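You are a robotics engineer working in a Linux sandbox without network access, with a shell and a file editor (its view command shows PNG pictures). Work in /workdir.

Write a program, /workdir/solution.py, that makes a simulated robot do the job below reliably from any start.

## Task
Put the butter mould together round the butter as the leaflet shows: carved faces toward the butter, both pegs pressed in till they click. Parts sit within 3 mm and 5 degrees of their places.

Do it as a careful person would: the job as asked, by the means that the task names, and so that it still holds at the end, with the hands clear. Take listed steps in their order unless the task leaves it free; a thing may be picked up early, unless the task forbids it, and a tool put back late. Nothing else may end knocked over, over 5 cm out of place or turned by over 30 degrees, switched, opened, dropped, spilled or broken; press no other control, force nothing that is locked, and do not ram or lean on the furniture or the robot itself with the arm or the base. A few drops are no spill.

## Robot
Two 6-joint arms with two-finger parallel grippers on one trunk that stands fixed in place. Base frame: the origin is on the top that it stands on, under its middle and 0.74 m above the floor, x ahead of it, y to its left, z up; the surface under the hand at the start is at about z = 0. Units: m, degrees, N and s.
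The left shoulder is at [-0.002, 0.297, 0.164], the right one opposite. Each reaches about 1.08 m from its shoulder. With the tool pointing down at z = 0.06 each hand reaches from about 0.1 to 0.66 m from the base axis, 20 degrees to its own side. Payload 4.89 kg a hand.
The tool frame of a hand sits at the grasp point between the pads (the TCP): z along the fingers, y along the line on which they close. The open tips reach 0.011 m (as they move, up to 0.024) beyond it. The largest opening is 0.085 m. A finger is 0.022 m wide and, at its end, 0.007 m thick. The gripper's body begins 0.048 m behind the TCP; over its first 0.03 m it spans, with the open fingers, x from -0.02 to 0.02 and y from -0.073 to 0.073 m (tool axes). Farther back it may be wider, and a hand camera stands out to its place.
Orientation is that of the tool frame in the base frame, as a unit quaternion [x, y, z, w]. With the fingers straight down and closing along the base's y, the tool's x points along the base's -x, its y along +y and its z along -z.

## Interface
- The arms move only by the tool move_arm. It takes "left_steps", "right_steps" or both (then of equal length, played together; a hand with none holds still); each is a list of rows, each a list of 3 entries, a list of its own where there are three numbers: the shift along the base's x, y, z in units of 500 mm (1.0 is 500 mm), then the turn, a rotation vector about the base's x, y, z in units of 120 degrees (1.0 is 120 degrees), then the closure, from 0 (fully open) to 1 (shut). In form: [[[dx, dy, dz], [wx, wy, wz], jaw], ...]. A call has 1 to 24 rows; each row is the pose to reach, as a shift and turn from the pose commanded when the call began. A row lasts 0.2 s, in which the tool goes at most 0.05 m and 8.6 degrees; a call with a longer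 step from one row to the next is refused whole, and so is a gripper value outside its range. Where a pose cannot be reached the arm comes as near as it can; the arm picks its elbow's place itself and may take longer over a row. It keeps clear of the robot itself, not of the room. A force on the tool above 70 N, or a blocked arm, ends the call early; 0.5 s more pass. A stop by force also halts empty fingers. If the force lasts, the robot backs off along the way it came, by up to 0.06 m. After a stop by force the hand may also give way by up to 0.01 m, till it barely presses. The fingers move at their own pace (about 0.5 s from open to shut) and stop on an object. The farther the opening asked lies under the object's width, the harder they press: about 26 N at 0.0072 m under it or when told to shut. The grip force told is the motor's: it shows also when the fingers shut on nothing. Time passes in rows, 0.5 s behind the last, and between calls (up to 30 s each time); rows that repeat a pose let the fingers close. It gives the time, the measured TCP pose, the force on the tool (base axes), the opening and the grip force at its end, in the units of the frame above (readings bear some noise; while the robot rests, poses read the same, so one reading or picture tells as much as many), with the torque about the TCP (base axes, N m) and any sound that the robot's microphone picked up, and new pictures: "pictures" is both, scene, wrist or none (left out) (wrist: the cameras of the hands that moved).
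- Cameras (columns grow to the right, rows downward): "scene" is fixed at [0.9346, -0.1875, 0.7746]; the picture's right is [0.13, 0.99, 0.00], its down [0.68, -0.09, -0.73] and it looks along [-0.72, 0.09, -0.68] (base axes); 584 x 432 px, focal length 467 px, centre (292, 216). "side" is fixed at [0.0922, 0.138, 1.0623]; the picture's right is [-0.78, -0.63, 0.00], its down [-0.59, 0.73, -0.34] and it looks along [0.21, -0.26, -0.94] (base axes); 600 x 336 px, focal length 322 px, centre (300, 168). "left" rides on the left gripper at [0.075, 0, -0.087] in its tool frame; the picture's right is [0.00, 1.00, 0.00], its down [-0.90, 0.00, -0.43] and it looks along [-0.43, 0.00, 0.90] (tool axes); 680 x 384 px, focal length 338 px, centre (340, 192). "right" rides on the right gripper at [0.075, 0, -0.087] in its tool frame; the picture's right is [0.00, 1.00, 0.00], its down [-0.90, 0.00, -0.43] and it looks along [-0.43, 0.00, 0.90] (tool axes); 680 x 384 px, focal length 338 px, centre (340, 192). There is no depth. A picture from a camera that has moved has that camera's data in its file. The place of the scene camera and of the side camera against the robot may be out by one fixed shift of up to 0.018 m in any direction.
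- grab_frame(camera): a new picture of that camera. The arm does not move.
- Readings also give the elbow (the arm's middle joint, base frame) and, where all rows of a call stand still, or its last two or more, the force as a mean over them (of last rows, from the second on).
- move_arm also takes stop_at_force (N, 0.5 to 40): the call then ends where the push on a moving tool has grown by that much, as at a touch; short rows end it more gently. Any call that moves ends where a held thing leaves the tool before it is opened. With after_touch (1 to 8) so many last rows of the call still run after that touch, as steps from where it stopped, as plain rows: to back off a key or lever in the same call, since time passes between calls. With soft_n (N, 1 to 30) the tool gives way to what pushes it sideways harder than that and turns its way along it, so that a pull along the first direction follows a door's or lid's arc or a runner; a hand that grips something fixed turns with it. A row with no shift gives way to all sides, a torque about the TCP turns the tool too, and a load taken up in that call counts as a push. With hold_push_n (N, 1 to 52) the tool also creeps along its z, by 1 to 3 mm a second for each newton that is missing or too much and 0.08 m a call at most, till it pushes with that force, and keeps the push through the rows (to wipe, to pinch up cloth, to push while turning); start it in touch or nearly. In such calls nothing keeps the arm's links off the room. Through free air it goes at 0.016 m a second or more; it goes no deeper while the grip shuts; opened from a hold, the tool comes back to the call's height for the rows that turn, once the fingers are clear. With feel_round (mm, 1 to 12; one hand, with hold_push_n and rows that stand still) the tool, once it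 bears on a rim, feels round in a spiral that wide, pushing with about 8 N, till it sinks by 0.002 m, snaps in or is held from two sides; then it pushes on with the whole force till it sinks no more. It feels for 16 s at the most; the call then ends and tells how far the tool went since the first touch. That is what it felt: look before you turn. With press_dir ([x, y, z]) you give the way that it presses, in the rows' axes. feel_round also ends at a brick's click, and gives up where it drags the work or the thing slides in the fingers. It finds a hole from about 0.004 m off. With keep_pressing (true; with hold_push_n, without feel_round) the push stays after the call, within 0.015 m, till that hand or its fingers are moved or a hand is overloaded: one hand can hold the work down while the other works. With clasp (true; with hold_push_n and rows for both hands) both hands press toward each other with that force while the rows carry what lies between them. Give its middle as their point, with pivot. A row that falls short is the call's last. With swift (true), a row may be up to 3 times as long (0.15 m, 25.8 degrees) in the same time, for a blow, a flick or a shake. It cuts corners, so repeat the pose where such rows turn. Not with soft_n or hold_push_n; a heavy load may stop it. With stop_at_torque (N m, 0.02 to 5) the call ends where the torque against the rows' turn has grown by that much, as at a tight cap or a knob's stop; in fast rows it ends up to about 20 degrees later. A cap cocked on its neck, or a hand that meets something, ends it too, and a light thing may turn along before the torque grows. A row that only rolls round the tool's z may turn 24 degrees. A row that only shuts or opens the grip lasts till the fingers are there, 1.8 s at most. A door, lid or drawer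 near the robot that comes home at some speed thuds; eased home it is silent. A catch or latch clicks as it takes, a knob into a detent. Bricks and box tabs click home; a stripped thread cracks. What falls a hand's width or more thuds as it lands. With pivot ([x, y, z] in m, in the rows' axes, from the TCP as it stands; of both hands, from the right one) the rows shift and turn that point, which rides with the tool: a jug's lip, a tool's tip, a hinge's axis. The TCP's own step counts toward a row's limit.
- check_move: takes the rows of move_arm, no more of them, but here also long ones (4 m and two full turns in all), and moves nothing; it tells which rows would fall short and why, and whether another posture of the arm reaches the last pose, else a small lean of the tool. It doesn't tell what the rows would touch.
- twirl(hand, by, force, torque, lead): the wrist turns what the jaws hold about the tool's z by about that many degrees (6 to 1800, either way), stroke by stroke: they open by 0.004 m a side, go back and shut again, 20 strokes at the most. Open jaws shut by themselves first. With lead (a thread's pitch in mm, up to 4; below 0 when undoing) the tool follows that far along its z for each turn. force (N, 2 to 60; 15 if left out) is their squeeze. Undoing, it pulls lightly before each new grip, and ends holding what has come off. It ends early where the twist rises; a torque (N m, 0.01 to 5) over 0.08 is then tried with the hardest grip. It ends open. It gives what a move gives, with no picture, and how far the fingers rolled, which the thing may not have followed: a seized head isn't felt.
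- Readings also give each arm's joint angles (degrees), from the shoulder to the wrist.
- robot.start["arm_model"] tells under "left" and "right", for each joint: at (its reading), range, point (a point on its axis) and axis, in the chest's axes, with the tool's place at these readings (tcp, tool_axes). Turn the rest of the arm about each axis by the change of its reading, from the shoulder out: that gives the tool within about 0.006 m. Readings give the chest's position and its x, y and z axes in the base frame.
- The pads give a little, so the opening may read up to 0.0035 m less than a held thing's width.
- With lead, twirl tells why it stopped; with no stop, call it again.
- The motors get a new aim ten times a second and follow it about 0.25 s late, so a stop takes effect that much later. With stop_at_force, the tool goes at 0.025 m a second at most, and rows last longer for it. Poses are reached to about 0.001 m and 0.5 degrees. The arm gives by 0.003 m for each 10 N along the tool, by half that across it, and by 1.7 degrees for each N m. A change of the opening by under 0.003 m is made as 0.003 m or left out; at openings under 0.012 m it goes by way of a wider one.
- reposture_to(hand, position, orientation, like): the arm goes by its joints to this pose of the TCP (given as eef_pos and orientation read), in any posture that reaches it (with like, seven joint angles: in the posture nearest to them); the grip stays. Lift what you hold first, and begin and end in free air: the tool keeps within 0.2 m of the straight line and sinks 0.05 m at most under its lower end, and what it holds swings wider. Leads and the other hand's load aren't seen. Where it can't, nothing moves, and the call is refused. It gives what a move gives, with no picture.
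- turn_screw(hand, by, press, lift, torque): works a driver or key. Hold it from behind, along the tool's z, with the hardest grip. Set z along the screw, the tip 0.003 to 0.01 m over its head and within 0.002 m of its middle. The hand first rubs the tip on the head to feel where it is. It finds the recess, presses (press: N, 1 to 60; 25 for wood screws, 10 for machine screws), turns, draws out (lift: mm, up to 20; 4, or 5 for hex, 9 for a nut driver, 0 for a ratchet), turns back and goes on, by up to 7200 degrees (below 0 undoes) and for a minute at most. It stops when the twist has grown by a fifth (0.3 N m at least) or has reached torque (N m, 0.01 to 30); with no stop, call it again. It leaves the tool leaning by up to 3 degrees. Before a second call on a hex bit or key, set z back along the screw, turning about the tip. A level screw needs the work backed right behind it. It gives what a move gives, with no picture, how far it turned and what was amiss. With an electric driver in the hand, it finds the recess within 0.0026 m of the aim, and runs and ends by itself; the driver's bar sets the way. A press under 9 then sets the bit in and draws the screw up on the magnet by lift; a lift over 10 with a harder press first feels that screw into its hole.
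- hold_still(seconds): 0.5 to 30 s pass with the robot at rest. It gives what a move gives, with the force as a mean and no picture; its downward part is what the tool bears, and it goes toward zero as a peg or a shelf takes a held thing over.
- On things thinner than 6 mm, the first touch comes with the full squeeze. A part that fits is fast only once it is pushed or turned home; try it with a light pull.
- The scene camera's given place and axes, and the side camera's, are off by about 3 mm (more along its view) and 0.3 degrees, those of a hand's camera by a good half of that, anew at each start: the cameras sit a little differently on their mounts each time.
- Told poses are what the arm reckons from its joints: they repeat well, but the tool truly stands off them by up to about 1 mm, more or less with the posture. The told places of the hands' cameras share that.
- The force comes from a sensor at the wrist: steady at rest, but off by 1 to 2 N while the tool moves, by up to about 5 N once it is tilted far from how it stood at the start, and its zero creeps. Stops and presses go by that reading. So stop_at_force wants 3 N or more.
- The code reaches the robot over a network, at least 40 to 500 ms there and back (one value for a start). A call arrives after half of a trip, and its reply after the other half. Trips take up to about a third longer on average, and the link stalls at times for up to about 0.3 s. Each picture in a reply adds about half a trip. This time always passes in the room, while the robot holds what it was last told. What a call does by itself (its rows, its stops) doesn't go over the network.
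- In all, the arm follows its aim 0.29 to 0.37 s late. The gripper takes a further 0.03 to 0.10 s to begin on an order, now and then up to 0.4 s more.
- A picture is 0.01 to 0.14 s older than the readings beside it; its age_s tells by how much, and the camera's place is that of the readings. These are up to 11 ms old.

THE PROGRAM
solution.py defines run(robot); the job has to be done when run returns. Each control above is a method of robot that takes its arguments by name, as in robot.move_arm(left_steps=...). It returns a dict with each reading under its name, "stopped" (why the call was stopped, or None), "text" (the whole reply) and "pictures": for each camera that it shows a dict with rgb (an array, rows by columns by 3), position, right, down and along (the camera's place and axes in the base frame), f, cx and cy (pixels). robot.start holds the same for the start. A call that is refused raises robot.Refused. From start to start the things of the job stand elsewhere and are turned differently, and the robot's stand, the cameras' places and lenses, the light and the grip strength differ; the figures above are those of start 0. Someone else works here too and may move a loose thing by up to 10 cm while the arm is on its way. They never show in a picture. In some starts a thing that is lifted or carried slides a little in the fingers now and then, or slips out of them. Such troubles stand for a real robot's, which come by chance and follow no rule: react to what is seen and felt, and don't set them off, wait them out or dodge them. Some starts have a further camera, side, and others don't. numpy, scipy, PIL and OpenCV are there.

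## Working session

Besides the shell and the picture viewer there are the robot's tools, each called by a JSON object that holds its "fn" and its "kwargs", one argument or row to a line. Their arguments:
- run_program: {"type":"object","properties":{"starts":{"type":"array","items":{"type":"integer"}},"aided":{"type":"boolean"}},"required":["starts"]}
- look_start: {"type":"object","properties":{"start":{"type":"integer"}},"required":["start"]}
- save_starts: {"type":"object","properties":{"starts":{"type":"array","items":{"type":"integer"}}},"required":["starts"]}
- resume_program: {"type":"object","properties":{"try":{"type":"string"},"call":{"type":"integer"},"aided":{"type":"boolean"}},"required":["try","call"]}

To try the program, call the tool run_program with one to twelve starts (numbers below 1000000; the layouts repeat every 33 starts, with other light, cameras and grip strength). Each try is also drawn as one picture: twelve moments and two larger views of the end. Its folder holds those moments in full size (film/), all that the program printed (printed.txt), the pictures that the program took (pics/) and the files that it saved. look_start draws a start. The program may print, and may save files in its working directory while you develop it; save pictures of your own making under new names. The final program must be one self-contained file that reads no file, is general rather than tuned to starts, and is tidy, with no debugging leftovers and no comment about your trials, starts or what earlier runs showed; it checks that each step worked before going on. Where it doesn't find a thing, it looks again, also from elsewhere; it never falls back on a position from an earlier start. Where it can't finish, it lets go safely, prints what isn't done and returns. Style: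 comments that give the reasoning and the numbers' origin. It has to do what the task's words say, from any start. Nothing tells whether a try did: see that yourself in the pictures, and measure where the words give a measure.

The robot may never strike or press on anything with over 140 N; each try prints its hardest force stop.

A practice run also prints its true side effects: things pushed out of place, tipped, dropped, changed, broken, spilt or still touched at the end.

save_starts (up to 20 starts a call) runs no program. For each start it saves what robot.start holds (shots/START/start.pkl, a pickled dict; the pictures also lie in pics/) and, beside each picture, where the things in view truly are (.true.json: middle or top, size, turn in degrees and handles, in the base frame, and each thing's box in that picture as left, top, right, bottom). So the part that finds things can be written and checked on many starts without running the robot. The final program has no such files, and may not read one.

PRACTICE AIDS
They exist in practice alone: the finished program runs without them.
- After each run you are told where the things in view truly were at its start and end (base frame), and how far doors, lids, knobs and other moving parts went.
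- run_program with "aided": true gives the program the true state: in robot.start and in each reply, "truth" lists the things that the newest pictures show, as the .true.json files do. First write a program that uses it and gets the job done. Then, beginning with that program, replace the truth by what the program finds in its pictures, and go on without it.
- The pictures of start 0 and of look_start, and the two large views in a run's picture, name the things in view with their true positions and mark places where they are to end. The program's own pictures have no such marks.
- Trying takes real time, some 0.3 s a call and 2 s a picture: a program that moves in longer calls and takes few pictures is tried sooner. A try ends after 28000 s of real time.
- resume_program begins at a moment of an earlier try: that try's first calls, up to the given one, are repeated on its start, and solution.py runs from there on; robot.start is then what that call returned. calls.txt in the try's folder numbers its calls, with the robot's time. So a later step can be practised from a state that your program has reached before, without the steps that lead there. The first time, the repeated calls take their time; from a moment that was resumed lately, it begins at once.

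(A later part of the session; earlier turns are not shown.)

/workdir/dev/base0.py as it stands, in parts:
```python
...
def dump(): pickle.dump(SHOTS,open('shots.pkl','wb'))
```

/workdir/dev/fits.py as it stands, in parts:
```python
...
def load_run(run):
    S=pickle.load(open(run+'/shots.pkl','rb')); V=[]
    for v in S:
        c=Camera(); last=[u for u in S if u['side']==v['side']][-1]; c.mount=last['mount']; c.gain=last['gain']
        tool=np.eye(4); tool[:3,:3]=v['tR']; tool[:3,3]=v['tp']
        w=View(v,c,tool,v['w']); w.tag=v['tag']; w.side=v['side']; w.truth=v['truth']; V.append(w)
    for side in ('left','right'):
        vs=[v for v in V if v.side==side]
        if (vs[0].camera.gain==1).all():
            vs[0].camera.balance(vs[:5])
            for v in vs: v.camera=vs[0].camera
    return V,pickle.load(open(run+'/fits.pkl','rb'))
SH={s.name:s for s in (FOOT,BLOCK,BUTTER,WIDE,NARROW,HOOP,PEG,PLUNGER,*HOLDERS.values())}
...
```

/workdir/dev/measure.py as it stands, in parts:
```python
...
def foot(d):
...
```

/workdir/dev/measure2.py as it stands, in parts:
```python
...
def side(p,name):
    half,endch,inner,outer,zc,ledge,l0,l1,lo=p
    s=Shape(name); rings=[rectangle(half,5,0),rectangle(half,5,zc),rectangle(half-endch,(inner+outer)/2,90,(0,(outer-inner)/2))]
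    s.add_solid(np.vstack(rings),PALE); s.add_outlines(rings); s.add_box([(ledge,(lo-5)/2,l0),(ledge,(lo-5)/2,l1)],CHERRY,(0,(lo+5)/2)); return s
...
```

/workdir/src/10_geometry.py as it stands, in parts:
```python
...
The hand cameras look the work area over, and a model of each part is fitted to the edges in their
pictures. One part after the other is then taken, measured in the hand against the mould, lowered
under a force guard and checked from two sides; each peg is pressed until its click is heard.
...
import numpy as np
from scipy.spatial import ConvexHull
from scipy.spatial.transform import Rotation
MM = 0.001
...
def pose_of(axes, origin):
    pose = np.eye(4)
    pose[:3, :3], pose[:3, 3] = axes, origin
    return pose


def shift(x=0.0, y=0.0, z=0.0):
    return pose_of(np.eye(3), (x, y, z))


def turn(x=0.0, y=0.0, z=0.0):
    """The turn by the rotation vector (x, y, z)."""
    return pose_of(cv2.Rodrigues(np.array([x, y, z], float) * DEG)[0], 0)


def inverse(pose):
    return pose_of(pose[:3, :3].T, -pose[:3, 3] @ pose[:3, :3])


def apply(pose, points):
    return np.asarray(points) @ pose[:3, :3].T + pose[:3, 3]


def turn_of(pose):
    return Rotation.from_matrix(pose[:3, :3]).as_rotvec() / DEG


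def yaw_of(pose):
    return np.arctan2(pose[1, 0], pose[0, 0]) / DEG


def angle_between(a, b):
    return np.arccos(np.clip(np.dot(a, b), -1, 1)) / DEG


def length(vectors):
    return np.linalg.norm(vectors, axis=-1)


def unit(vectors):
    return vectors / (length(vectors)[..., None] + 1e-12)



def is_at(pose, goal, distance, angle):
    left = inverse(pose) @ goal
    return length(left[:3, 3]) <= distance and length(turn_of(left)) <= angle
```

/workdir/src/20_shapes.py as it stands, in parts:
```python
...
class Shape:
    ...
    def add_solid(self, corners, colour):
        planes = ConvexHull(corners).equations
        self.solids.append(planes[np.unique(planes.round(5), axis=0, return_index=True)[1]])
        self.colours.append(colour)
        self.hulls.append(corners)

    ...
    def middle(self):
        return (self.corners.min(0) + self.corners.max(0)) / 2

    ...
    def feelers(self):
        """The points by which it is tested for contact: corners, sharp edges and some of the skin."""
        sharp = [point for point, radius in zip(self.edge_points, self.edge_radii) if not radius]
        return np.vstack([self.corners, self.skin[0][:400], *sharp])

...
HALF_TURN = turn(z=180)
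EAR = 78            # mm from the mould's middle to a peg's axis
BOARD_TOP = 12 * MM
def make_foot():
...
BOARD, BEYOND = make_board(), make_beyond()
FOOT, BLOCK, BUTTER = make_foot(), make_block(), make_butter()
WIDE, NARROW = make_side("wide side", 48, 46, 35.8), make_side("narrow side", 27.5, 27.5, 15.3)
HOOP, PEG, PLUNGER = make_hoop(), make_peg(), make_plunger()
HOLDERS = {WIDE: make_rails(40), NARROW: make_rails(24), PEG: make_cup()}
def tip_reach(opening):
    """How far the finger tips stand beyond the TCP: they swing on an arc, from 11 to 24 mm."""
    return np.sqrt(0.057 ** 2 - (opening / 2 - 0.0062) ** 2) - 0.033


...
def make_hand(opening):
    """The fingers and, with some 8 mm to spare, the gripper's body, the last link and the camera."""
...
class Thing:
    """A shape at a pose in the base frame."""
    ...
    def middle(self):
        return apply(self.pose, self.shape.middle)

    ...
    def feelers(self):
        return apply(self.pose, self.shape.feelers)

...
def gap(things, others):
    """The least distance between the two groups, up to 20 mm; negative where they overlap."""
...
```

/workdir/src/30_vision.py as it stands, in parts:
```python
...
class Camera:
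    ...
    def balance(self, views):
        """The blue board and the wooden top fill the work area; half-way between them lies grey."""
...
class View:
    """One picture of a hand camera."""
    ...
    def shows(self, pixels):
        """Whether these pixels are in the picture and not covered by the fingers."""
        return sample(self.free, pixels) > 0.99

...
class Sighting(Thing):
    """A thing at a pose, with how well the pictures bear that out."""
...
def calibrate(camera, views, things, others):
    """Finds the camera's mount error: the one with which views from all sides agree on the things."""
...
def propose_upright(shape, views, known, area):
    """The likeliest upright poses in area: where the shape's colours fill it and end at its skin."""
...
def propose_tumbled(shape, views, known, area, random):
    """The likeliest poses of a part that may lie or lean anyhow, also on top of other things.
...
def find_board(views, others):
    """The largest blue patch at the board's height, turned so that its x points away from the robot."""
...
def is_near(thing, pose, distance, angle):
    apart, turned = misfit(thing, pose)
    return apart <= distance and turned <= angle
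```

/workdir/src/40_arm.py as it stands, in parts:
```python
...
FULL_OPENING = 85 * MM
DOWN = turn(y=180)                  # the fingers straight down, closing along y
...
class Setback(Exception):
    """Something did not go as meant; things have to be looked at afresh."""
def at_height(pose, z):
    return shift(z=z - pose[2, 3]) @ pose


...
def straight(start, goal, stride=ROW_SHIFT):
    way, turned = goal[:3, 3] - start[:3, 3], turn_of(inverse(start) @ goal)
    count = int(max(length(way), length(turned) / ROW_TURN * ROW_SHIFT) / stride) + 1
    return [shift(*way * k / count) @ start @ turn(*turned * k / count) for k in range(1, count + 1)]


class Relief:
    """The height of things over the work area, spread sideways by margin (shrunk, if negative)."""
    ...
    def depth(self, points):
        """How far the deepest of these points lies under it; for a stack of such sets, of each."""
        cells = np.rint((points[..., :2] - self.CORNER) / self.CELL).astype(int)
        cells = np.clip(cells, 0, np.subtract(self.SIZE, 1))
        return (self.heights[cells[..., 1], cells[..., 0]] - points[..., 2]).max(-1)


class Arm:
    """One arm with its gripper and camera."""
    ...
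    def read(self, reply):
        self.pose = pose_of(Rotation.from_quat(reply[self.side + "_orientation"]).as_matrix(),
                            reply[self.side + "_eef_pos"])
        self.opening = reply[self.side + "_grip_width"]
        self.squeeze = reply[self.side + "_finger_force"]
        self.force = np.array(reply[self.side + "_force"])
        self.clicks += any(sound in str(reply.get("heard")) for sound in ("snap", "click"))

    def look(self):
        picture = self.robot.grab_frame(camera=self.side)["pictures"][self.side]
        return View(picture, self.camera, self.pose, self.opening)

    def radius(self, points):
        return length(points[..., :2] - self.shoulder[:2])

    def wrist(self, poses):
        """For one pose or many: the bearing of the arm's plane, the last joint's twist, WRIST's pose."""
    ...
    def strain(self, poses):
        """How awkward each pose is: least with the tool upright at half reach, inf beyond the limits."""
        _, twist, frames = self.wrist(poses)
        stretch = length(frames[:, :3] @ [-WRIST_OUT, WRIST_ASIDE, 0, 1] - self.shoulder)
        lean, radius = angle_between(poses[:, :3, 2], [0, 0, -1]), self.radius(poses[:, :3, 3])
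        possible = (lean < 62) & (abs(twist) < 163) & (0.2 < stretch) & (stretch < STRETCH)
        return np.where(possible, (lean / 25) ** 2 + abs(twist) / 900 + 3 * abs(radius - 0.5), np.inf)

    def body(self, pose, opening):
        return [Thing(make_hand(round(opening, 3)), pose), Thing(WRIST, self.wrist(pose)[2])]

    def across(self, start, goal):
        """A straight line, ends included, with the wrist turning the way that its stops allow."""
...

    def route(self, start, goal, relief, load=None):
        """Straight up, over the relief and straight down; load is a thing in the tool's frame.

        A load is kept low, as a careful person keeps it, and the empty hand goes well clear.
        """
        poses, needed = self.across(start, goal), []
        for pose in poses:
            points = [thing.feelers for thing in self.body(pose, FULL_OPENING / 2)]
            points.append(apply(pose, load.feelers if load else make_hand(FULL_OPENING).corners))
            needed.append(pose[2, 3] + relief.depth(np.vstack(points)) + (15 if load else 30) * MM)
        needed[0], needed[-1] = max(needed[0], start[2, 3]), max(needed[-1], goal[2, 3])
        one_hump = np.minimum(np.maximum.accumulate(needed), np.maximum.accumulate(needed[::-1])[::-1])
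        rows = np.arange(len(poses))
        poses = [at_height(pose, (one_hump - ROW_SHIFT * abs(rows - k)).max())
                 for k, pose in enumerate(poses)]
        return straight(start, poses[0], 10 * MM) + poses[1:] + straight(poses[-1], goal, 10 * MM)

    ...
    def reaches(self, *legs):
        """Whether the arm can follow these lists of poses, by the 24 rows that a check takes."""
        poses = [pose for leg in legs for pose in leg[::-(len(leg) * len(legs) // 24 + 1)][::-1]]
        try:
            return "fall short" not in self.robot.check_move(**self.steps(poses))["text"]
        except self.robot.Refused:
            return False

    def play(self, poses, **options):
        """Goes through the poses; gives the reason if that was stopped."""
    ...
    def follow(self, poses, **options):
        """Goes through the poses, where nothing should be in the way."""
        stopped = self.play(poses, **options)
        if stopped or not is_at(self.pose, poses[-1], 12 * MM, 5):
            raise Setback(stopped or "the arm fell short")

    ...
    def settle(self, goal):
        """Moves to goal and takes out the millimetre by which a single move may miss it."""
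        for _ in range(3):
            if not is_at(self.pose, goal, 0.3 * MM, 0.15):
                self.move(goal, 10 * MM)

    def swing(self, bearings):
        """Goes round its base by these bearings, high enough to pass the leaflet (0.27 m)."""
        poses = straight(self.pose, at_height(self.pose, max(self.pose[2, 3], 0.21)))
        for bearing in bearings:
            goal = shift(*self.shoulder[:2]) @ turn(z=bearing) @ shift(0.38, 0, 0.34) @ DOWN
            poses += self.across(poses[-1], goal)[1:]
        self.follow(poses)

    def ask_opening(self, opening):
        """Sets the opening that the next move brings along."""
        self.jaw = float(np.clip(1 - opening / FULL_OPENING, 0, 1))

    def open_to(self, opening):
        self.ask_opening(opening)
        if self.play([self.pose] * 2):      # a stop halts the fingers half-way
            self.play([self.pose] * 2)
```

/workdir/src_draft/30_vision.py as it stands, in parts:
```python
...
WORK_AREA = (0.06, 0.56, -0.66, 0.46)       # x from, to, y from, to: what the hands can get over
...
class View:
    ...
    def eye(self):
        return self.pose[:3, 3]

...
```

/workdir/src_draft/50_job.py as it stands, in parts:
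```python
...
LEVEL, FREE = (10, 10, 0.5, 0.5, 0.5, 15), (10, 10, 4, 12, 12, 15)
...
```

```bash
cd /workdir && python - <<'E'
p='src/10_geometry.py'; s=open(p).read()
s=s.replace("+ 1e-12)\n\n\n\ndef is_at","+ 1e-12)\n\n\ndef is_at")+"\n"
open(p,'w').write(s)
E
rm src/50_job.py
cat > src/50_scene.py <<'E'


# ------------------------------------------------------------------------------------------------
# The leaflet's steps, and what is known to stand where
# ------------------------------------------------------------------------------------------------

# seat: the part's place in the foot's frame. way: (outward, up) in mm from there; the first point
# leaves 15 mm for a part that has slid in the fingers, the second is just clear of the mould.
# shut_in_by: the step after which the part can neither move nor be seen well.
Step = namedtuple("Step", "shape seat way shut_in_by")
STEPS = [
    Step(BLOCK, shift(z=12 * MM), [(0, 33), (0, 22)], 1),
    Step(BUTTER, shift(z=42 * MM), [(0, 18), (0, 6)], 5),
    # Sides keep away from the butter until they are below it. The wide ones go against the rim,
    # because the narrow ones have only 1 mm of play between them.
    *(Step(WIDE, turn(z=yaw) @ shift(0, 33.6 * MM, 18 * MM), [(20, 27), (8, 18), (0.3, 16)], 6)
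      for yaw in (0, 180)),
    *(Step(NARROW, turn(z=yaw) @ shift(0, 43.2 * MM, 18 * MM), [(1.5, 105), (1.5, 94), (1.5, 22), (0, 16)], 6)
      for yaw in (90, -90)),
    Step(HOOP, shift(z=78 * MM), [(0, 48), (0, 36)], 7),
    Step(PEG, shift(EAR * MM, 0, 13 * MM), [(0, 96), (0, 85)], 8),
    Step(PEG, shift(-EAR * MM, 0, 13 * MM), [(0, 96), (0, 85)], 9),
    Step(PLUNGER, shift(z=88 * MM), [(0, 35), (0, 24)], None)]
# The task allows 3 mm and 5 degrees; the rest is left for the error of measuring.
SEAT_SHIFT, SEAT_TURN = 2.5 * MM, 3.5
# Parts with a colour of their own come first, large pale ones before those that fit inside them.
SEARCH_ORDER = (HOOP, PLUNGER, BUTTER, PEG, PEG, WIDE, WIDE, NARROW, NARROW, BLOCK)
# A right pose has a quality of 0.7 to 0.95, a wrong one of less than 0.5.
CREDIBLE, CONVINCING = 0.52, 0.72


@lru_cache(maxsize=None)
def make_mould(steps):
    """The foot with the parts of these steps as one shape; not the butter, which has more play."""
    mould = make_foot()
    for shape, seat, *_ in (STEPS[k] for k in steps if STEPS[k].shape is not BUTTER):
        for hull, colour in zip(shape.hulls, shape.colours):
            mould.add_solid(apply(seat, hull), colour)
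        mould.edge_points += list(apply(seat, shape.edge_points))
        mould.edge_ways += list(shape.edge_ways @ seat[:3, :3].T)
        mould.edge_radii += shape.edge_radii
    return mould


def look_alikes(part):
    """The part turned over in every way that leaves its outline nearly the same."""
    points, distance, _ = part.shape.cloud
    centre, size = points[distance < 0].mean(0), np.ptp(part.shape.corners, axis=0)
    return [Thing(part.shape, part.pose @ pose_of(axes, centre) @ shift(*-centre))
            for axes in Rotation.create_group("O").as_matrix()
            if np.allclose(abs(axes) @ size, size, rtol=0.15)]


class Scene:
    def __init__(self):
        self.board = self.foot = None
        self.holders, self.loose = [], []
        self.seated = {}                        # number of the step: its part
        self.random = np.random.default_rng(0)

    def things(self, *but):
        every = [self.foot, *self.seated.values(), *self.loose, *self.holders]
        return [thing for thing in every if thing and thing not in but]

    def obstacles(self, *but):
        return self.things(*but) + [self.board, Thing(BEYOND, self.board.pose)]

    def missing(self):
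        known = Counter(thing.shape for thing in self.things())
        return list((Counter(SEARCH_ORDER) - known).elements())

    def seat(self, number):
        return self.foot.pose @ STEPS[number].seat

    def move_mould(self, pose):
        self.foot.pose = pose
        for number, part in self.seated.items():
            part.pose = self.seat(number)

    def align(self, views, *held):
        """Finds the mould near its last place (the foot slides at a touch); false if it isn't there."""
        level = shift(*self.foot.pose[:2, 3], BOARD_TOP) @ turn(z=yaw_of(self.foot.pose))
        within = [part for part in self.seated.values() if part.shape is not BUTTER]
        seen = fit(Thing(make_mould(tuple(sorted(self.seated))), level), views,
                   self.things(self.foot, *within) + list(held), (3, 3, 0.3, 0.05, 0.05, 1.5),
                   (16, 10, 6, 4, 3, 2))
        if seen.edge_share > CREDIBLE:
            self.move_mould(seen.pose)
        return seen.edge_share > CREDIBLE

    def find_mould(self, views):
        known = self.things(self.foot, *self.seated.values())
        found = self.search(FOOT, views, known, WORK_AREA)
        # The bar is lower here: the cameras are yet to be calibrated, or parts hide the foot.
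        if not found or found.edge_share < 0.35:
            raise Setback("the mould's foot is not to be seen")
        self.foot = self.foot or found
        self.move_mould(max((found.pose @ same for same in FOOT.alike),
                            key=lambda pose: pose[:3, 0] @ self.foot.pose[:3, 0]))

    def search(self, shape, views, known, area):
        """The best sighting of such a part among what is not yet known, if there is any."""
        def upright(guess):
            holder = [Thing(HOLDERS[shape], guess.pose)] if shape in HOLDERS and not self.board else []
            return fit(guess, views, known + holder, LEVEL if shape in (FOOT, *HOLDERS) else ANYHOW, spans)

        def merit(seen):
            # Looks alone don't tell where a ledge is that faces down, but it can't be in the board.
            overlap = -gap([seen], known + [self.board]) if self.board else 0
            return seen.quality - 0.02 * max(0, overlap / MM - 1)

        spans = (12, 10, 6, 4, 3)
        found = sorted(map(upright, propose_upright(shape, views, known, area)), key=merit)[-1:]
        found += [upright(Thing(shape, best.pose @ turn(z=yaw))) for best in found for yaw in (-10, 10)]
        if self.board and shape is not FOOT:
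            found += [fit(guess, views, known, ANYHOW, spans)
                      for guess in propose_tumbled(shape, views, known, area, self.random)]
            found += [fit(guess, views, known, ANYHOW, spans)
                      for best in sorted(found, key=merit)[-1:] for guess in look_alikes(best)]
        return max(found, key=merit, default=None)

    def find_missing(self, views, area=WORK_AREA):
        for shape in self.missing():
            part = self.search(shape, views, self.things(), area)
            if part and part.quality > CREDIBLE:
                self.loose.append(part)
                if shape in HOLDERS and not self.board:
                    self.holders.append(Thing(HOLDERS[shape], part.pose))
        self.sort_in()

    def confirm(self, part, views):
        """Whether the part is about where it was thought to be; corrects its pose."""
        others = self.things(part)
        old = Sighting(part.shape, part.pose, views, others)
        if old.seen < 20:
            return True
        new = fit(part, views, others, (3, 3, 1, 3, 3, 5), (16, 10, 6, 4, 3))
        if new.edge_share > old.edge_share + 0.08:
            part.pose = new.pose
        stayed = is_near(part, old.pose, SEAT_SHIFT, SEAT_TURN)
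        return max(old.edge_share, new.edge_share) > CREDIBLE if stayed else new.quality > CONVINCING

    def review(self, views, point, radius):
        """Checks the parts round point that may have moved, and forgets those that are gone."""
        for number in [k for k in self.seated if STEPS[k].shut_in_by not in self.seated]:
            self.loose.append(self.seated.pop(number))
        self.loose = [part for part in self.loose
                      if length(part.middle[:2] - point[:2]) > radius or self.confirm(part, views)]
        self.sort_in()

    def sort_in(self):
        """Counts the parts that are in their places as seated."""
        for (number, step), part in itertools.product(enumerate(STEPS), list(self.loose)):
            if part.shape is step.shape and is_near(part, self.seat(number), SEAT_SHIFT, SEAT_TURN):
                self.loose.remove(part)
                self.seated[number] = part
        self.move_mould(self.foot.pose)

    def ground(self, part):
        """Takes out the cameras' error in height for a part that lies on the board or the top."""
        points = part.feelers
        on_board = self.board.distance(points * [1, 1, 0] + [0, 0, BOARD_TOP / 2]) < -2 * MM
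        sunk = (on_board * BOARD_TOP - points[:, 2]).max()
        if -1.5 * MM < sunk < 4 * MM:
            part.pose = shift(z=sunk) @ part.pose

    def free_spots(self, *but):
        """The three roomiest places on the board, away from its far edge and from the arms' bases."""
        x, y = np.mgrid[-0.09:0.061:0.01, -0.27:0.271:0.01].reshape(2, -1)
        points = apply(self.board.pose, np.c_[x, y, np.full(len(x), BOARD_TOP)])
        taken = np.vstack([thing.feelers[:, :2] for thing in self.things(*but)])
        room, spots = KDTree(taken).query(points[:, :2])[0] - 0.1 * abs(y), []
        for _ in range(3):
            spots.append(points[room.argmax()])
            room[length(points - spots[-1]) < 0.12] = -1
        return spots
E
sed -i 's/from scipy.spatial import ConvexHull/from scipy.spatial import ConvexHull, KDTree/' src/10_geometry.py
cat > src/60_plan.py <<'E'


# ------------------------------------------------------------------------------------------------
# Choosing how to grip a part and where to take it
# ------------------------------------------------------------------------------------------------

# Where a part can be pinched: a point between the pads (mm), the line on which they close, the
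# width there (mm), and a cost that is 0 for the grip that a person would choose.
X, Y, Z = turn(z=90), np.eye(4), turn(x=90)
PINCHES = {
    BLOCK: [((0, 0, 25), Y, 55, 0), ((0, 0, 25), X, 75, 1), ((0, 0, 10), Y, 55, 1), ((0, 0, 10), X, 75, 2),
            ((0, 0, 15), Z, 30, 1)],
    BUTTER: [((0, 0, 26), Y, 52, 0), ((0, 0, 26), X, 72, 0), ((0, 0, 23), Z, 46, 3)],
    WIDE: [((0, 0, 83), Y, 10, 0), ((0, 0, 7), Y, 10, 1), ((0, 8, 55), X, 72, 0),
           *(((x, 0, z), Y, 10, 2) for x in (-38, 38) for z in (12, 35, 80))],
    NARROW: [((0, 0, 83), Y, 10, 0), ((0, 0, 7), Y, 10, 1), *(((0, 0, z), X, 55, 2) for z in (65, 45, 20)),
             *(((x, 0, z), Y, 10, 2) for x in (-20, 20) for z in (35, 78))],
    HOOP: [*(((x, 0, 10), Y, 28, 0) for x in (-EAR, EAR)), *(((x, 0, 8), Z, 16, 2) for x in (-EAR, EAR)),
           *(((0, y, 10), Y, 14, 2) for y in (-46, 46)), *(((0, y, 8), Z, 16, 2) for y in (-46, 46))],
    PEG: [*(((0, 0, 93), line, 22, 0) for line in (X, Y)),
          *(((0, 0, z), line, 10, 2) for line in (X, Y) for z in (65, 25))],
    PLUNGER: [((0, 0, 48), X, 30, 0), ((0, 0, 48), Y, 30, 0), ((0, 0, 6), Y, 54, 3), ((0, 0, 6), X, 74, 3)]}

# The turns (rotation vectors) in which a part rests on the board: upright, and on a side.
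STANCES = {BLOCK: [(0, 0), (90, 0), (0, 90)],
           BUTTER: [(0, 0), (90, 0), (0, 90)],
           WIDE: [(0, 0), (90, 0), (0, 90), (0, -90)],
           NARROW: [(0, 0), (90, 0), (-83.3, 0), (0, 90), (0, -90)],
           HOOP: [(0, 0), (180, 0)],
           PEG: [(86, 0), (-86, 0), (0, 86), (0, -86)],
           PLUNGER: [(0, 0), (104, 0), (-104, 0)]}

# The part is to end at foot @ place @ stance, coming by way as in STEPS.
Goal = namedtuple("Goal", "place stance way in_mould")
# grip is the tool's pose in the part's frame; the fingers come in at opening and close on width.
Move = namedtuple("Move", "cost arm grip width opening goal")
RELEASE = 6 * MM        # the fingers open only this much to let go, as other parts stand close by


@lru_cache(maxsize=None)
def grips(shape):
    """For each pinch, with the hand coming from any side: width, tool poses, costs and directions."""
    bites = np.array(list(itertools.product(range(0, 360, 15), (0, 5, -5, 10, -10), range(8, -25, -3))))
    offsets = np.array([turn(y=pitch) @ shift(aside * MM, 0, deep * MM) for pitch, aside, deep in bites])
    found = []
    for aim, line, width, cost in PINCHES[shape]:
        tips = shift(*np.multiply(aim, MM)) @ line @ offsets

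        def distances(xs, ys, zs):
            points = apply(tips, np.array(list(itertools.product(ys, xs, zs)))[:, [1, 0, 2]] * MM)
            return shape.distances(points.reshape(-1, 3)).min(0).reshape(len(tips), len(ys), -1)

        under_pads = distances(range(-10, 11, 4), (width / 2 - 1.5, 1.5 - width / 2), range(-1, -30, -3))
        bearing = (under_pads < 0).sum(2).min(1)        # each point stands for 12 square mm
        fingers = distances(range(-11, 12, 11), (width / 2 + 2, -2 - width / 2), range(0, -36, -7))
        # The inner links close in on the part from 32 mm behind the tips on, sooner when wide open.
        links = distances((-18, 0, 18), (0.4 * width, -0.4 * width), range(-21 if width > 60 else -32, -70, -9))
        good = (bearing >= 2) & (fingers.min((1, 2)) > 0.5 * MM) & (links.min((1, 2)) > 0)
        poses = tips[good] @ shift(z=-tip_reach(width * MM))
        costs = cost + 4 / bearing[good] + 0.12 * abs(bites[good, 1]) + 0.3 * (8 - bites[good, 2])
        found.append((width * MM, np.vstack([poses, poses @ HALF_TURN]), np.tile(costs, 2),
                      np.r_[bites[good, 0], bites[good, 0] + 360]))
    return found


class Planner:
    """Weighs the ways of moving one part among the other things, by the models alone."""

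    def __init__(self, scene, part, whim):
        self.scene, self.shape, self.whim = scene, part.shape, whim
        self.obstacles, self.spots = scene.obstacles(part), scene.free_spots(part)
        self.relief = Relief(self.obstacles, -3 * MM)

    def rough_costs(self, arm, tools, width):
        costs = arm.strain(tools)
        possible = np.isfinite(costs)
        buried = self.relief.depth(apply(tools[possible], make_hand(width).corners)) > -0.3 * MM
        costs[possible] += np.where(buried, np.inf, 0)
        return costs

    def squeeze_in(self, arm, pose, grip, width, opening):
        """The cost of the tightest place as the hand comes to the part at pose, or leaves it."""
        room = gap(arm.body(pose @ grip, width), self.obstacles)
        for back in (0, 15 * MM, 45 * MM):
            if room > 0.3 * MM:
                hand = arm.body(pose @ grip @ shift(z=-back), opening)
                room = min(room, gap(hand, self.obstacles), 10 * gap(hand, [Thing(self.shape, pose)]))
        return 0.25 * max(0, 6 - room / MM) if room > 0.3 * MM else np.inf

    def moves(self, arm, pose, goals, count):
        """Up to count good and different moves from pose to any of the goals."""
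        ends = [self.scene.foot.pose @ goal.place @ goal.stance for goal in goals]
        choices = []
        for pinch, (width, poses, costs, sides) in enumerate(grips(self.shape)):
            # After a setback the whim grows, so that the same move isn't tried again and again.
            costs = costs + self.whim * self.scene.random.random(720)[sides]
            costs += self.rough_costs(arm, pose @ poses, width)
            usable = np.flatnonzero(np.isfinite(costs))
            for end, end_pose in enumerate(ends):
                totals = costs[usable] + self.rough_costs(arm, end_pose @ poses[usable], width)
                choices += [(cost, pinch, k, end) for cost, k in zip(totals, usable) if cost < np.inf]

        found, ways_in, tried = [], {}, Counter()
        for cost, pinch, k, end in sorted(choices):
            width, poses, _, sides = grips(self.shape)[pinch]
            if len(found) == count or len(ways_in) > 150:
                break
            if tried[pinch, sides[k]] >= 12 or tried[pinch, sides[k], end]:
                continue
            if (pinch, k) not in ways_in:
                ways_in[pinch, k] = min((self.squeeze_in(arm, pose, poses[k], width, opening) + extra, opening)
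                                        for opening, extra in ((min(FULL_OPENING, width + 18 * MM), 0),
                                                               (width + 7 * MM, 0.4)))
            if ways_in[pinch, k][0] < np.inf:
                cost += ways_in[pinch, k][0] + self.squeeze_in(arm, ends[end], poses[k], width, width + RELEASE)
                tried[pinch, sides[k]] += 6 if cost < np.inf else 1
                if cost < np.inf:
                    tried[pinch, sides[k], end] = 1
                    found.append(Move(cost, arm, poses[k], width, ways_in[pinch, k][1], goals[end]))
        return found

    def rests(self, upright):
        """The goals on free spots of the board, in the upright stances or in the others."""
        goals = []
        for stance in (turn(*vector) for vector in STANCES[self.shape]):
            corners = apply(stance, self.shape.corners)
            stance = shift(*-apply(stance, self.shape.middle)[:2], -corners[:, 2].min()) @ stance
            for spot, yaw in itertools.product(self.spots, range(0, 360, 45)):
                place = shift(*spot) @ turn(z=yaw)
                if ((abs(stance[2, 2]) > 0.9) == upright
                        and gap([Thing(self.shape, place @ stance)], self.obstacles[:-2]) > 10 * MM):
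                    goals.append(Goal(inverse(self.scene.foot.pose) @ place, stance, [(0, 25), (0, 8)], False))
        return goals

    def stages(self, arms, seats):
        """Lists of goals, best first: the seat, then rests from which a new grip gets the part on."""
        better = seats
        yield seats
        for upright in (True, False):
            goals = [goal for goal in self.rests(upright) if not seats or any(
                self.moves(arm, self.scene.foot.pose @ goal.place @ goal.stance, better, 1) for arm in arms)]
            better = better + goals
            yield goals
E
cat > src/70_job.py <<'E'


# ------------------------------------------------------------------------------------------------
# The job
# ------------------------------------------------------------------------------------------------

# Where each hand stops (x, y, yaw) to look the work area over from a height of 0.27 m. The yaws
# differ widely, because the camera's error on its mount turns with the hand and so shows.
TOUR = {"right": ((0.32, -0.55, 90), (0.30, -0.36, 20), (0.32, -0.30, 150), (0.36, -0.12, -40), (0.30, -0.15, 90)),
        "left": ((0.30, 0.25, -90), (0.30, 0.08, -10), (0.32, 0.02, -160), (0.34, -0.14, 40), (0.28, -0.17, -90))}
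# Bearings by which an idle arm leaves. The board lies nearer to the right arm, whose shoulder is
# only out of the left hand's way when it has turned its back on it.
PARKING = {"left": (25,), "right": (-25, -60, -95, -130)}
SIDEWAYS = 15 * MM      # kept between things and whatever passes them
# Where a part is lowered (mm, tool axes) when it has met an edge. Along the pads a single picture
# tells its place in the hand least well.
RETRIES = ((0, 0), (0, 0), (1.3, 0), (-1.3, 0), (0, 1.3), (0, -1.3))
MOVES_A_STEP = 10

# load is the part in the tool's frame, origin the pose from which it was taken.
Hold = namedtuple("Hold", "load width origin")


class Job:
    def __init__(self, robot):
        self.arms = [Arm(robot, "right"), Arm(robot, "left")]
        self.arm = None                 # the one at work; the other is parked
        self.hold = None
        self.scene = Scene()
        self.clicked = set()            # the steps of the pegs that were heard to click
        self.unchecked = None           # a point round which things have to be looked at
        self.moves, self.setbacks = Counter(), Counter()
        self.tours = 0

    # ---- getting about and looking ----

    def use(self, arm):
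        if arm is not self.arm:
            other = self.arms[arm is self.arms[0]]
            other.swing(PARKING[other.side])
            was_parked, self.arm = self.arm, arm
            if was_parked:
                arm.swing(PARKING[arm.side][::-1])

    def tour(self):
        """Pictures of the whole work area by both hands, from new sides each time."""
        views, extra = [], (0, 25, -25, 12, -12)[self.tours % 5]
        self.tours += 1
        for arm in self.arms:
            self.use(arm)
            arm.move(at_height(arm.pose, max(arm.pose[2, 3], 0.21)))
            arm.ask_opening(FULL_OPENING)
            for x, y, yaw in TOUR[arm.side]:
                arm.follow(arm.across(arm.pose, shift(x, y, 0.27) @ turn(z=yaw + extra) @ DOWN))
                views.append(arm.look())
        return views

    def look_round(self, point, count):
        """Pictures of point from up to count sides, a quarter turn apart."""
        relief, views = Relief(self.scene.obstacles(), SIDEWAYS), []
        # This puts point in the picture's middle, 0.29 m away and 36 degrees off the vertical.
        poses = [shift(*point) @ turn(z=yaw) @ DOWN @ turn(y=-10) @ shift(0.05, 0, -0.17)
                 for yaw in np.arange(45, 360, 90) + 20 * sum(self.setbacks.values())]
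        for arm in sorted(self.arms, key=lambda arm: abs(arm.radius(point) - 0.48) - 0.15 * (arm is self.arm)):
            if len(views) < min(count, 3):
                self.use(arm)
                arm.ask_opening(FULL_OPENING)
                twist = arm.wrist(arm.pose)[1]
                for pose in sorted(poses, key=lambda pose: abs(arm.wrist(pose)[1] - twist)):
                    pose = shift(z=max(0, arm.lift(pose, relief))) @ pose
                    if len(views) < count and arm.reaches(way := arm.route(arm.pose, pose, relief)):
                        arm.follow(way)
                        views.append(arm.look())
        return views

    def survey(self):
        """The first look: finds all things and, by them, the cameras' colour balance and mounts."""
        scene = self.scene = Scene()
        views = self.tour()
        own = {arm.camera: [view for view in views if view.camera is arm.camera] for arm in self.arms}
        for camera in own:
            camera.balance(own[camera])
        scene.find_mould(views)
        for camera in own:
            calibrate(camera, own[camera], [scene.foot], [])
        scene.find_missing(views)
        level = [scene.foot] + [part for part in scene.loose if part.shape in HOLDERS]
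        for camera in own:
            calibrate(camera, own[camera], level, scene.things(*level))
        scene.board = find_board(views, scene.things())
        if not scene.board:
            raise Setback("the board is not to be seen")
        scene.find_missing(views)

    def take_stock(self, after_setback):
        """Brings the scene up to date: first where something has happened, then everywhere if need be."""
        if not self.scene.board:
            self.survey()
        scene, point, lost = self.scene, self.unchecked, False
        if point is not None:
            views = self.look_round(point, 4 if after_setback else 2)
            lost = len(views) < 2 or (scene.foot.distance([point * [1, 1, 0]])[0] < 0.1 and not scene.align(views))
            if not lost:
                scene.review(views, point, 0.15)
                if scene.missing() and not after_setback:
                    raise Setback(f"the {scene.missing()[0].name} is not where it was put")
                scene.find_missing(views, np.repeat(point[:2], 2) + [-0.18, 0.18] * 2)
        if lost or scene.missing():
            views = self.tour()
            if not scene.align(views):
                scene.find_mould(views)
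                scene.align(views)
            scene.review(views, scene.foot.middle, np.inf)
            scene.find_missing(views)
        self.unchecked = None
        self.clicked &= set(scene.seated)

    # ---- moving one part ----

    def choose(self, part, seats, whim):
        """The best move that an arm can really make, and the way to where it first looks at the part."""
        planner = Planner(self.scene, part, whim)
        with_part, without = (Relief(self.scene.obstacles(*but), SIDEWAYS) for but in ((), (part,)))
        for goals in planner.stages(self.arms, seats):
            moves = [move for arm in self.arms for move in planner.moves(arm, part.pose, goals, 8)]
            best = min(moves, key=lambda move: move.cost, default=None)
            # Moves of about the same cost are grouped by arm, as a change of arms takes a while.
            for move in sorted(moves, key=lambda move: ((move.cost - best.cost) // 2, move.arm is not best.arm, move.cost)):
                arm, take = move.arm, part.pose @ move.grip
                over, put = (self.tool_at(move.goal, inverse(move.grip), point) for point in (move.goal.way[0], (0, 0)))
                self.use(arm)
                for hover in (take @ shift(z=-0.11), take @ shift(z=-0.06)):
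                    way = arm.route(arm.pose, hover, with_part)
                    if gap(arm.body(hover, FULL_OPENING), planner.obstacles) > 5 * MM and arm.reaches(
                            way, [take], arm.route(take, over, without, Thing(part.shape, inverse(move.grip))), [put]):
                        return move, way
        return None

    def take(self, part, move, way):
        arm, views = self.arm, []
        arm.ask_opening(FULL_OPENING)
        arm.follow(way)
        for back in (45 * MM, 40 * MM):
            views.append(arm.look())
            part.pose = fit(part, views, self.scene.things(part), (6, 6, 1, 3, 3, 6), (20, 12, 8, 5, 3, 3)).pose
            self.expect(part, views[-1], CREDIBLE)
            self.scene.ground(part)
            arm.ask_opening(move.opening)
            arm.settle(part.pose @ move.grip @ shift(z=-back))
        arm.play(straight(arm.pose, part.pose @ move.grip, 3 * MM), stop_at_force=5)
        if not is_at(arm.pose, part.pose @ move.grip, 3 * MM, 3):
            arm.move(arm.pose @ shift(z=-40 * MM), 8 * MM)
            raise Setback(f"the fingers met something on their way to the {part.shape.name}")
        view = arm.look()
        seen = fit(part, [view], self.scene.things(part), (2, 2, 2, 1, 1, 2), (16, 10, 6, 4, 3))
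        try:
            self.expect(seen, view, 0.35)
            self.pinch(part.shape, move.width)
        except Setback:
            self.let_go(move.opening)
            raise
        self.scene.loose.remove(part)
        self.hold = Hold(Thing(part.shape, inverse(arm.pose) @ part.pose), move.width, part.pose)

    def expect(self, part, view, quality):
        others = [thing for thing in self.scene.things() if length(thing.middle - part.middle) > 8 * MM]
        if Sighting(part.shape, part.pose, [view], others).quality < quality:
            raise Setback(f"the {part.shape.name} is not where it was seen")

    def pinch(self, shape, width):
        arm = self.arm
        if shape is BUTTER:
            # It gives 1 mm for 2.2 N, can be lifted with 1.6 N and keeps a dent from 7 N on. The
            # fingers overshoot on a long stroke and make none under 3 mm, so they close from 3.3 mm
            # away, a little farther each time, until the squeeze is just enough.
            for ask in width - np.arange(0, 3, 0.25) * MM:
                arm.open_to(ask + 3.3 * MM)
                arm.open_to(ask)
                if arm.squeeze >= 2.2:
                    break
        else:
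            arm.open_to(width - 9 * MM)
        if not self.grips(width):
            raise Setback(f"the fingers missed the {shape.name}")

    def grips(self, width):
        """Whether the fingers press on something this wide; the pads give by up to 3.5 mm."""
        return -4 * MM < self.arm.opening - width < 2.5 * MM and self.arm.squeeze > 0.8

    def let_go(self, opening):
        self.arm.open_to(opening)
        self.hold = None
        self.arm.move(self.arm.pose @ shift(z=-45 * MM), 6 * MM)

    def tool_at(self, goal, load, point):
        out, up = np.multiply(point, MM)
        return self.scene.foot.pose @ goal.place @ shift(0, out, up) @ goal.stance @ inverse(load)

    def measure(self, goal):
        """Finds the part in the hand and the mould in one picture, so that the camera's error cancels."""
        arm, load, view = self.arm, self.hold.load, self.arm.look()
        pads = arm.pose @ shift(z=tip_reach(self.hold.width) - 8 * MM)
        # It may have slid along the pads or swung between them; what is round there may also spin.
        spin = 4 if load.shape in (HOOP, PLUNGER) else 0.5
        slips = [np.eye(4), turn(y=6), turn(y=-6), shift(x=4 * MM), shift(x=-4 * MM),
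                 *(shift(*-down * MM * pads[2, :3]) for down in (4, 9)), turn(z=spin), turn(z=-spin)]
        seen = max((fit(Thing(load.shape, pads @ slip @ inverse(pads) @ arm.pose @ load.pose), [view],
                        self.scene.things(), (3, 0.7, 3, 0.7, 3, spin), (16, 10, 6, 4, 3, 2), pads)
                    for slip in slips), key=lambda seen: seen.edge_share)
        if seen.edge_share < 0.4:
            raise Setback(f"the {load.shape.name} has turned in the hand")
        load.pose = inverse(arm.pose) @ seen.pose
        if goal.in_mould and not self.scene.align([view], seen):
            raise Setback("the mould is not where it was seen")

    def lower(self, poses):
        """Goes down by these poses until the part bears; tells how far above the last one that was."""
        arm = self.arm
        # What comes down on the butter, or is the butter, is not pushed beyond its place.
        beyond, force = (0, 3) if self.hold.load.shape in (BUTTER, PLUNGER) else (3 * MM, 6)
        stops = [arm.pose, *poses[:-1], shift(z=-beyond) @ poses[-1]]
        arm.play([pose for leg in zip(stops, stops[1:]) for pose in straight(*leg, 2 * MM)], stop_at_force=force)
        if not self.grips(self.hold.width):
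            raise Setback(f"the {self.hold.load.shape.name} has left the hand")
        return arm.pose[2, 3] - poses[-1][2, 3]

    def put(self, goal):
        arm, load = self.arm, self.hold.load

        def tool(point=(0, 0)):
            return self.tool_at(goal, load.pose, point)

        if is_near(Thing(load.shape, self.hold.origin), tool() @ load.pose, 14 * MM, 16) and (
                abs(arm.pose[2, 3] - tool()[2, 3]) < 3 * MM) and load.shape is not HOOP:
            # It is down in its place and only leans or is a little off, so it needn't come out.
            arm.move(shift(z=1 * MM) @ tool(), 2 * MM, stop_at_force=8)
            self.lower([tool()])
        else:
            arm.move(shift(z=12 * MM) @ arm.pose, 4 * MM, stop_at_force=12)     # in case it is caught
            arm.follow(arm.route(arm.pose, tool(goal.way[0]), Relief(self.scene.obstacles(), SIDEWAYS), load))
            for aside in RETRIES:
                self.measure(goal)
                arm.settle(tool(goal.way[1]))
                self.measure(goal)
                offset = shift(*arm.pose[:2, :2] @ aside * MM)
                arm.settle(offset @ tool(goal.way[1]))
                # Whatever edge a part can land on is 6 mm or more above its place.
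                if self.lower([offset @ tool(point) for point in [*goal.way[2:], (0, 0)]]) < 3.5 * MM:
                    break
                arm.move(at_height(arm.pose, tool(goal.way[0])[2, 3]), 6 * MM)
            else:
                raise Setback(f"the {load.shape.name} does not go into its place")
        self.scene.loose.append(Thing(load.shape, tool() @ load.pose))
        self.unchecked = self.scene.loose[-1].middle
        self.let_go(self.hold.width + RELEASE)

    def put_back(self):
        """Frees the hand after a setback: what it still holds goes back where it came from."""
        arm, (load, width, origin) = self.arm, self.hold
        if self.grips(width):
            back = origin @ inverse(load.pose)
            if not is_at(arm.pose, back, 15 * MM, 5):
                relief = Relief(self.scene.obstacles(), SIDEWAYS)
                arm.move(shift(z=30 * MM) @ arm.pose, 8 * MM)
                arm.follow(arm.route(arm.pose, shift(z=60 * MM) @ back, relief, load))
                arm.settle(shift(z=40 * MM) @ back)
            self.lower([back])
            self.scene.loose.append(Thing(load.shape, origin))
        self.let_go(width + RELEASE)

    def press(self, number):
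        """Presses a peg home with the shut fingers, until it is heard to click."""
        relief = Relief(self.scene.obstacles(), SIDEWAYS)
        # The fingers close across the mould, so that they keep clear of the narrow side.
        overs = [self.scene.seat(number) @ shift(z=112 * MM + tip_reach(0)) @ turn(z=yaw) @ DOWN for yaw in (0, 180)]
        for arm, over in itertools.product(sorted(self.arms, key=lambda arm: arm is not self.arm), overs):
            self.use(arm)
            if np.isfinite(arm.strain(over[None])) and arm.reaches(way := arm.route(arm.pose, over, relief)):
                break
        else:
            raise Setback("no hand reaches the peg")
        arm.ask_opening(0)
        arm.follow(way)
        arm.settle(over)
        self.unchecked, at_rest, clicks = self.scene.seated[number].middle, arm.force[2], arm.clicks
        arm.play(straight(over, shift(z=-12 * MM) @ over, 2 * MM), stop_at_force=5)
        # The arm gives 3 mm for 10 N, so each step adds about that. Push fits take up to 45 N.
        for _ in range(10):
            if arm.clicks == clicks and arm.force[2] - at_rest < 52:
                arm.play(straight(arm.pose, shift(z=-3.5 * MM) @ arm.pose, 1 * MM))
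        arm.play(straight(arm.pose, shift(z=50 * MM) @ arm.pose, 8 * MM))
        if arm.clicks == clicks:
            raise Setback("the peg did not click")
        self.clicked.add(number)

    # ---- the whole ----

    def open_steps(self):
        return [number for number, step in enumerate(STEPS)
                if number not in (self.clicked if step.shape is PEG else self.scene.seated)]

    def advance(self, number):
        """Makes one move toward getting this step done."""
        scene, step = self.scene, STEPS[number]
        if number in scene.seated:
            return self.press(number)
        # The nearest comes first: one that has fallen on the mould would be in the other's way.
        parts = sorted((part for part in scene.loose if part.shape is step.shape),
                       key=lambda part: length(part.middle - scene.seat(number)[:3, 3]))
        if not parts:
            raise Setback(f"no {step.shape.name} is to be seen")
        seats = [Goal(step.seat, same, step.way, True) for same in step.shape.alike]
        part = parts[0]
        self.unchecked = part.middle
        plan = self.choose(part, seats, 0.7 * self.setbacks[number])
        if not plan:
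            raise Setback(f"no hand can grip the {step.shape.name}")
        try:
            self.take(part, *plan)
        except Setback:
            scene.loose.remove(part)
            raise
        clicks = self.arm.clicks
        self.put(plan[0].goal)
        if step.shape is PEG and plan[0].goal.in_mould and self.arm.clicks > clicks:
            self.clicked.add(number)

    def work(self):
        number, after_setback = 0, False
        while self.moves[number] < MOVES_A_STEP:
            try:
                if self.hold:
                    self.put_back()
                self.take_stock(after_setback)
                if not self.open_steps():
                    return
                number, after_setback = self.open_steps()[0], False
                self.advance(number)
            except Setback as setback:
                print(f"Setback with the {STEPS[number].shape.name}: {setback}")
                self.setbacks[number] += 1
                after_setback = True
                if self.hold:
                    self.unchecked = apply(self.arm.pose, self.hold.load.middle) * [1, 1, 0] + [0, 0, 0.04]
            self.moves[number] += 1

    def withdraw(self):
        """Sets down whatever is still held and takes the hands clear."""
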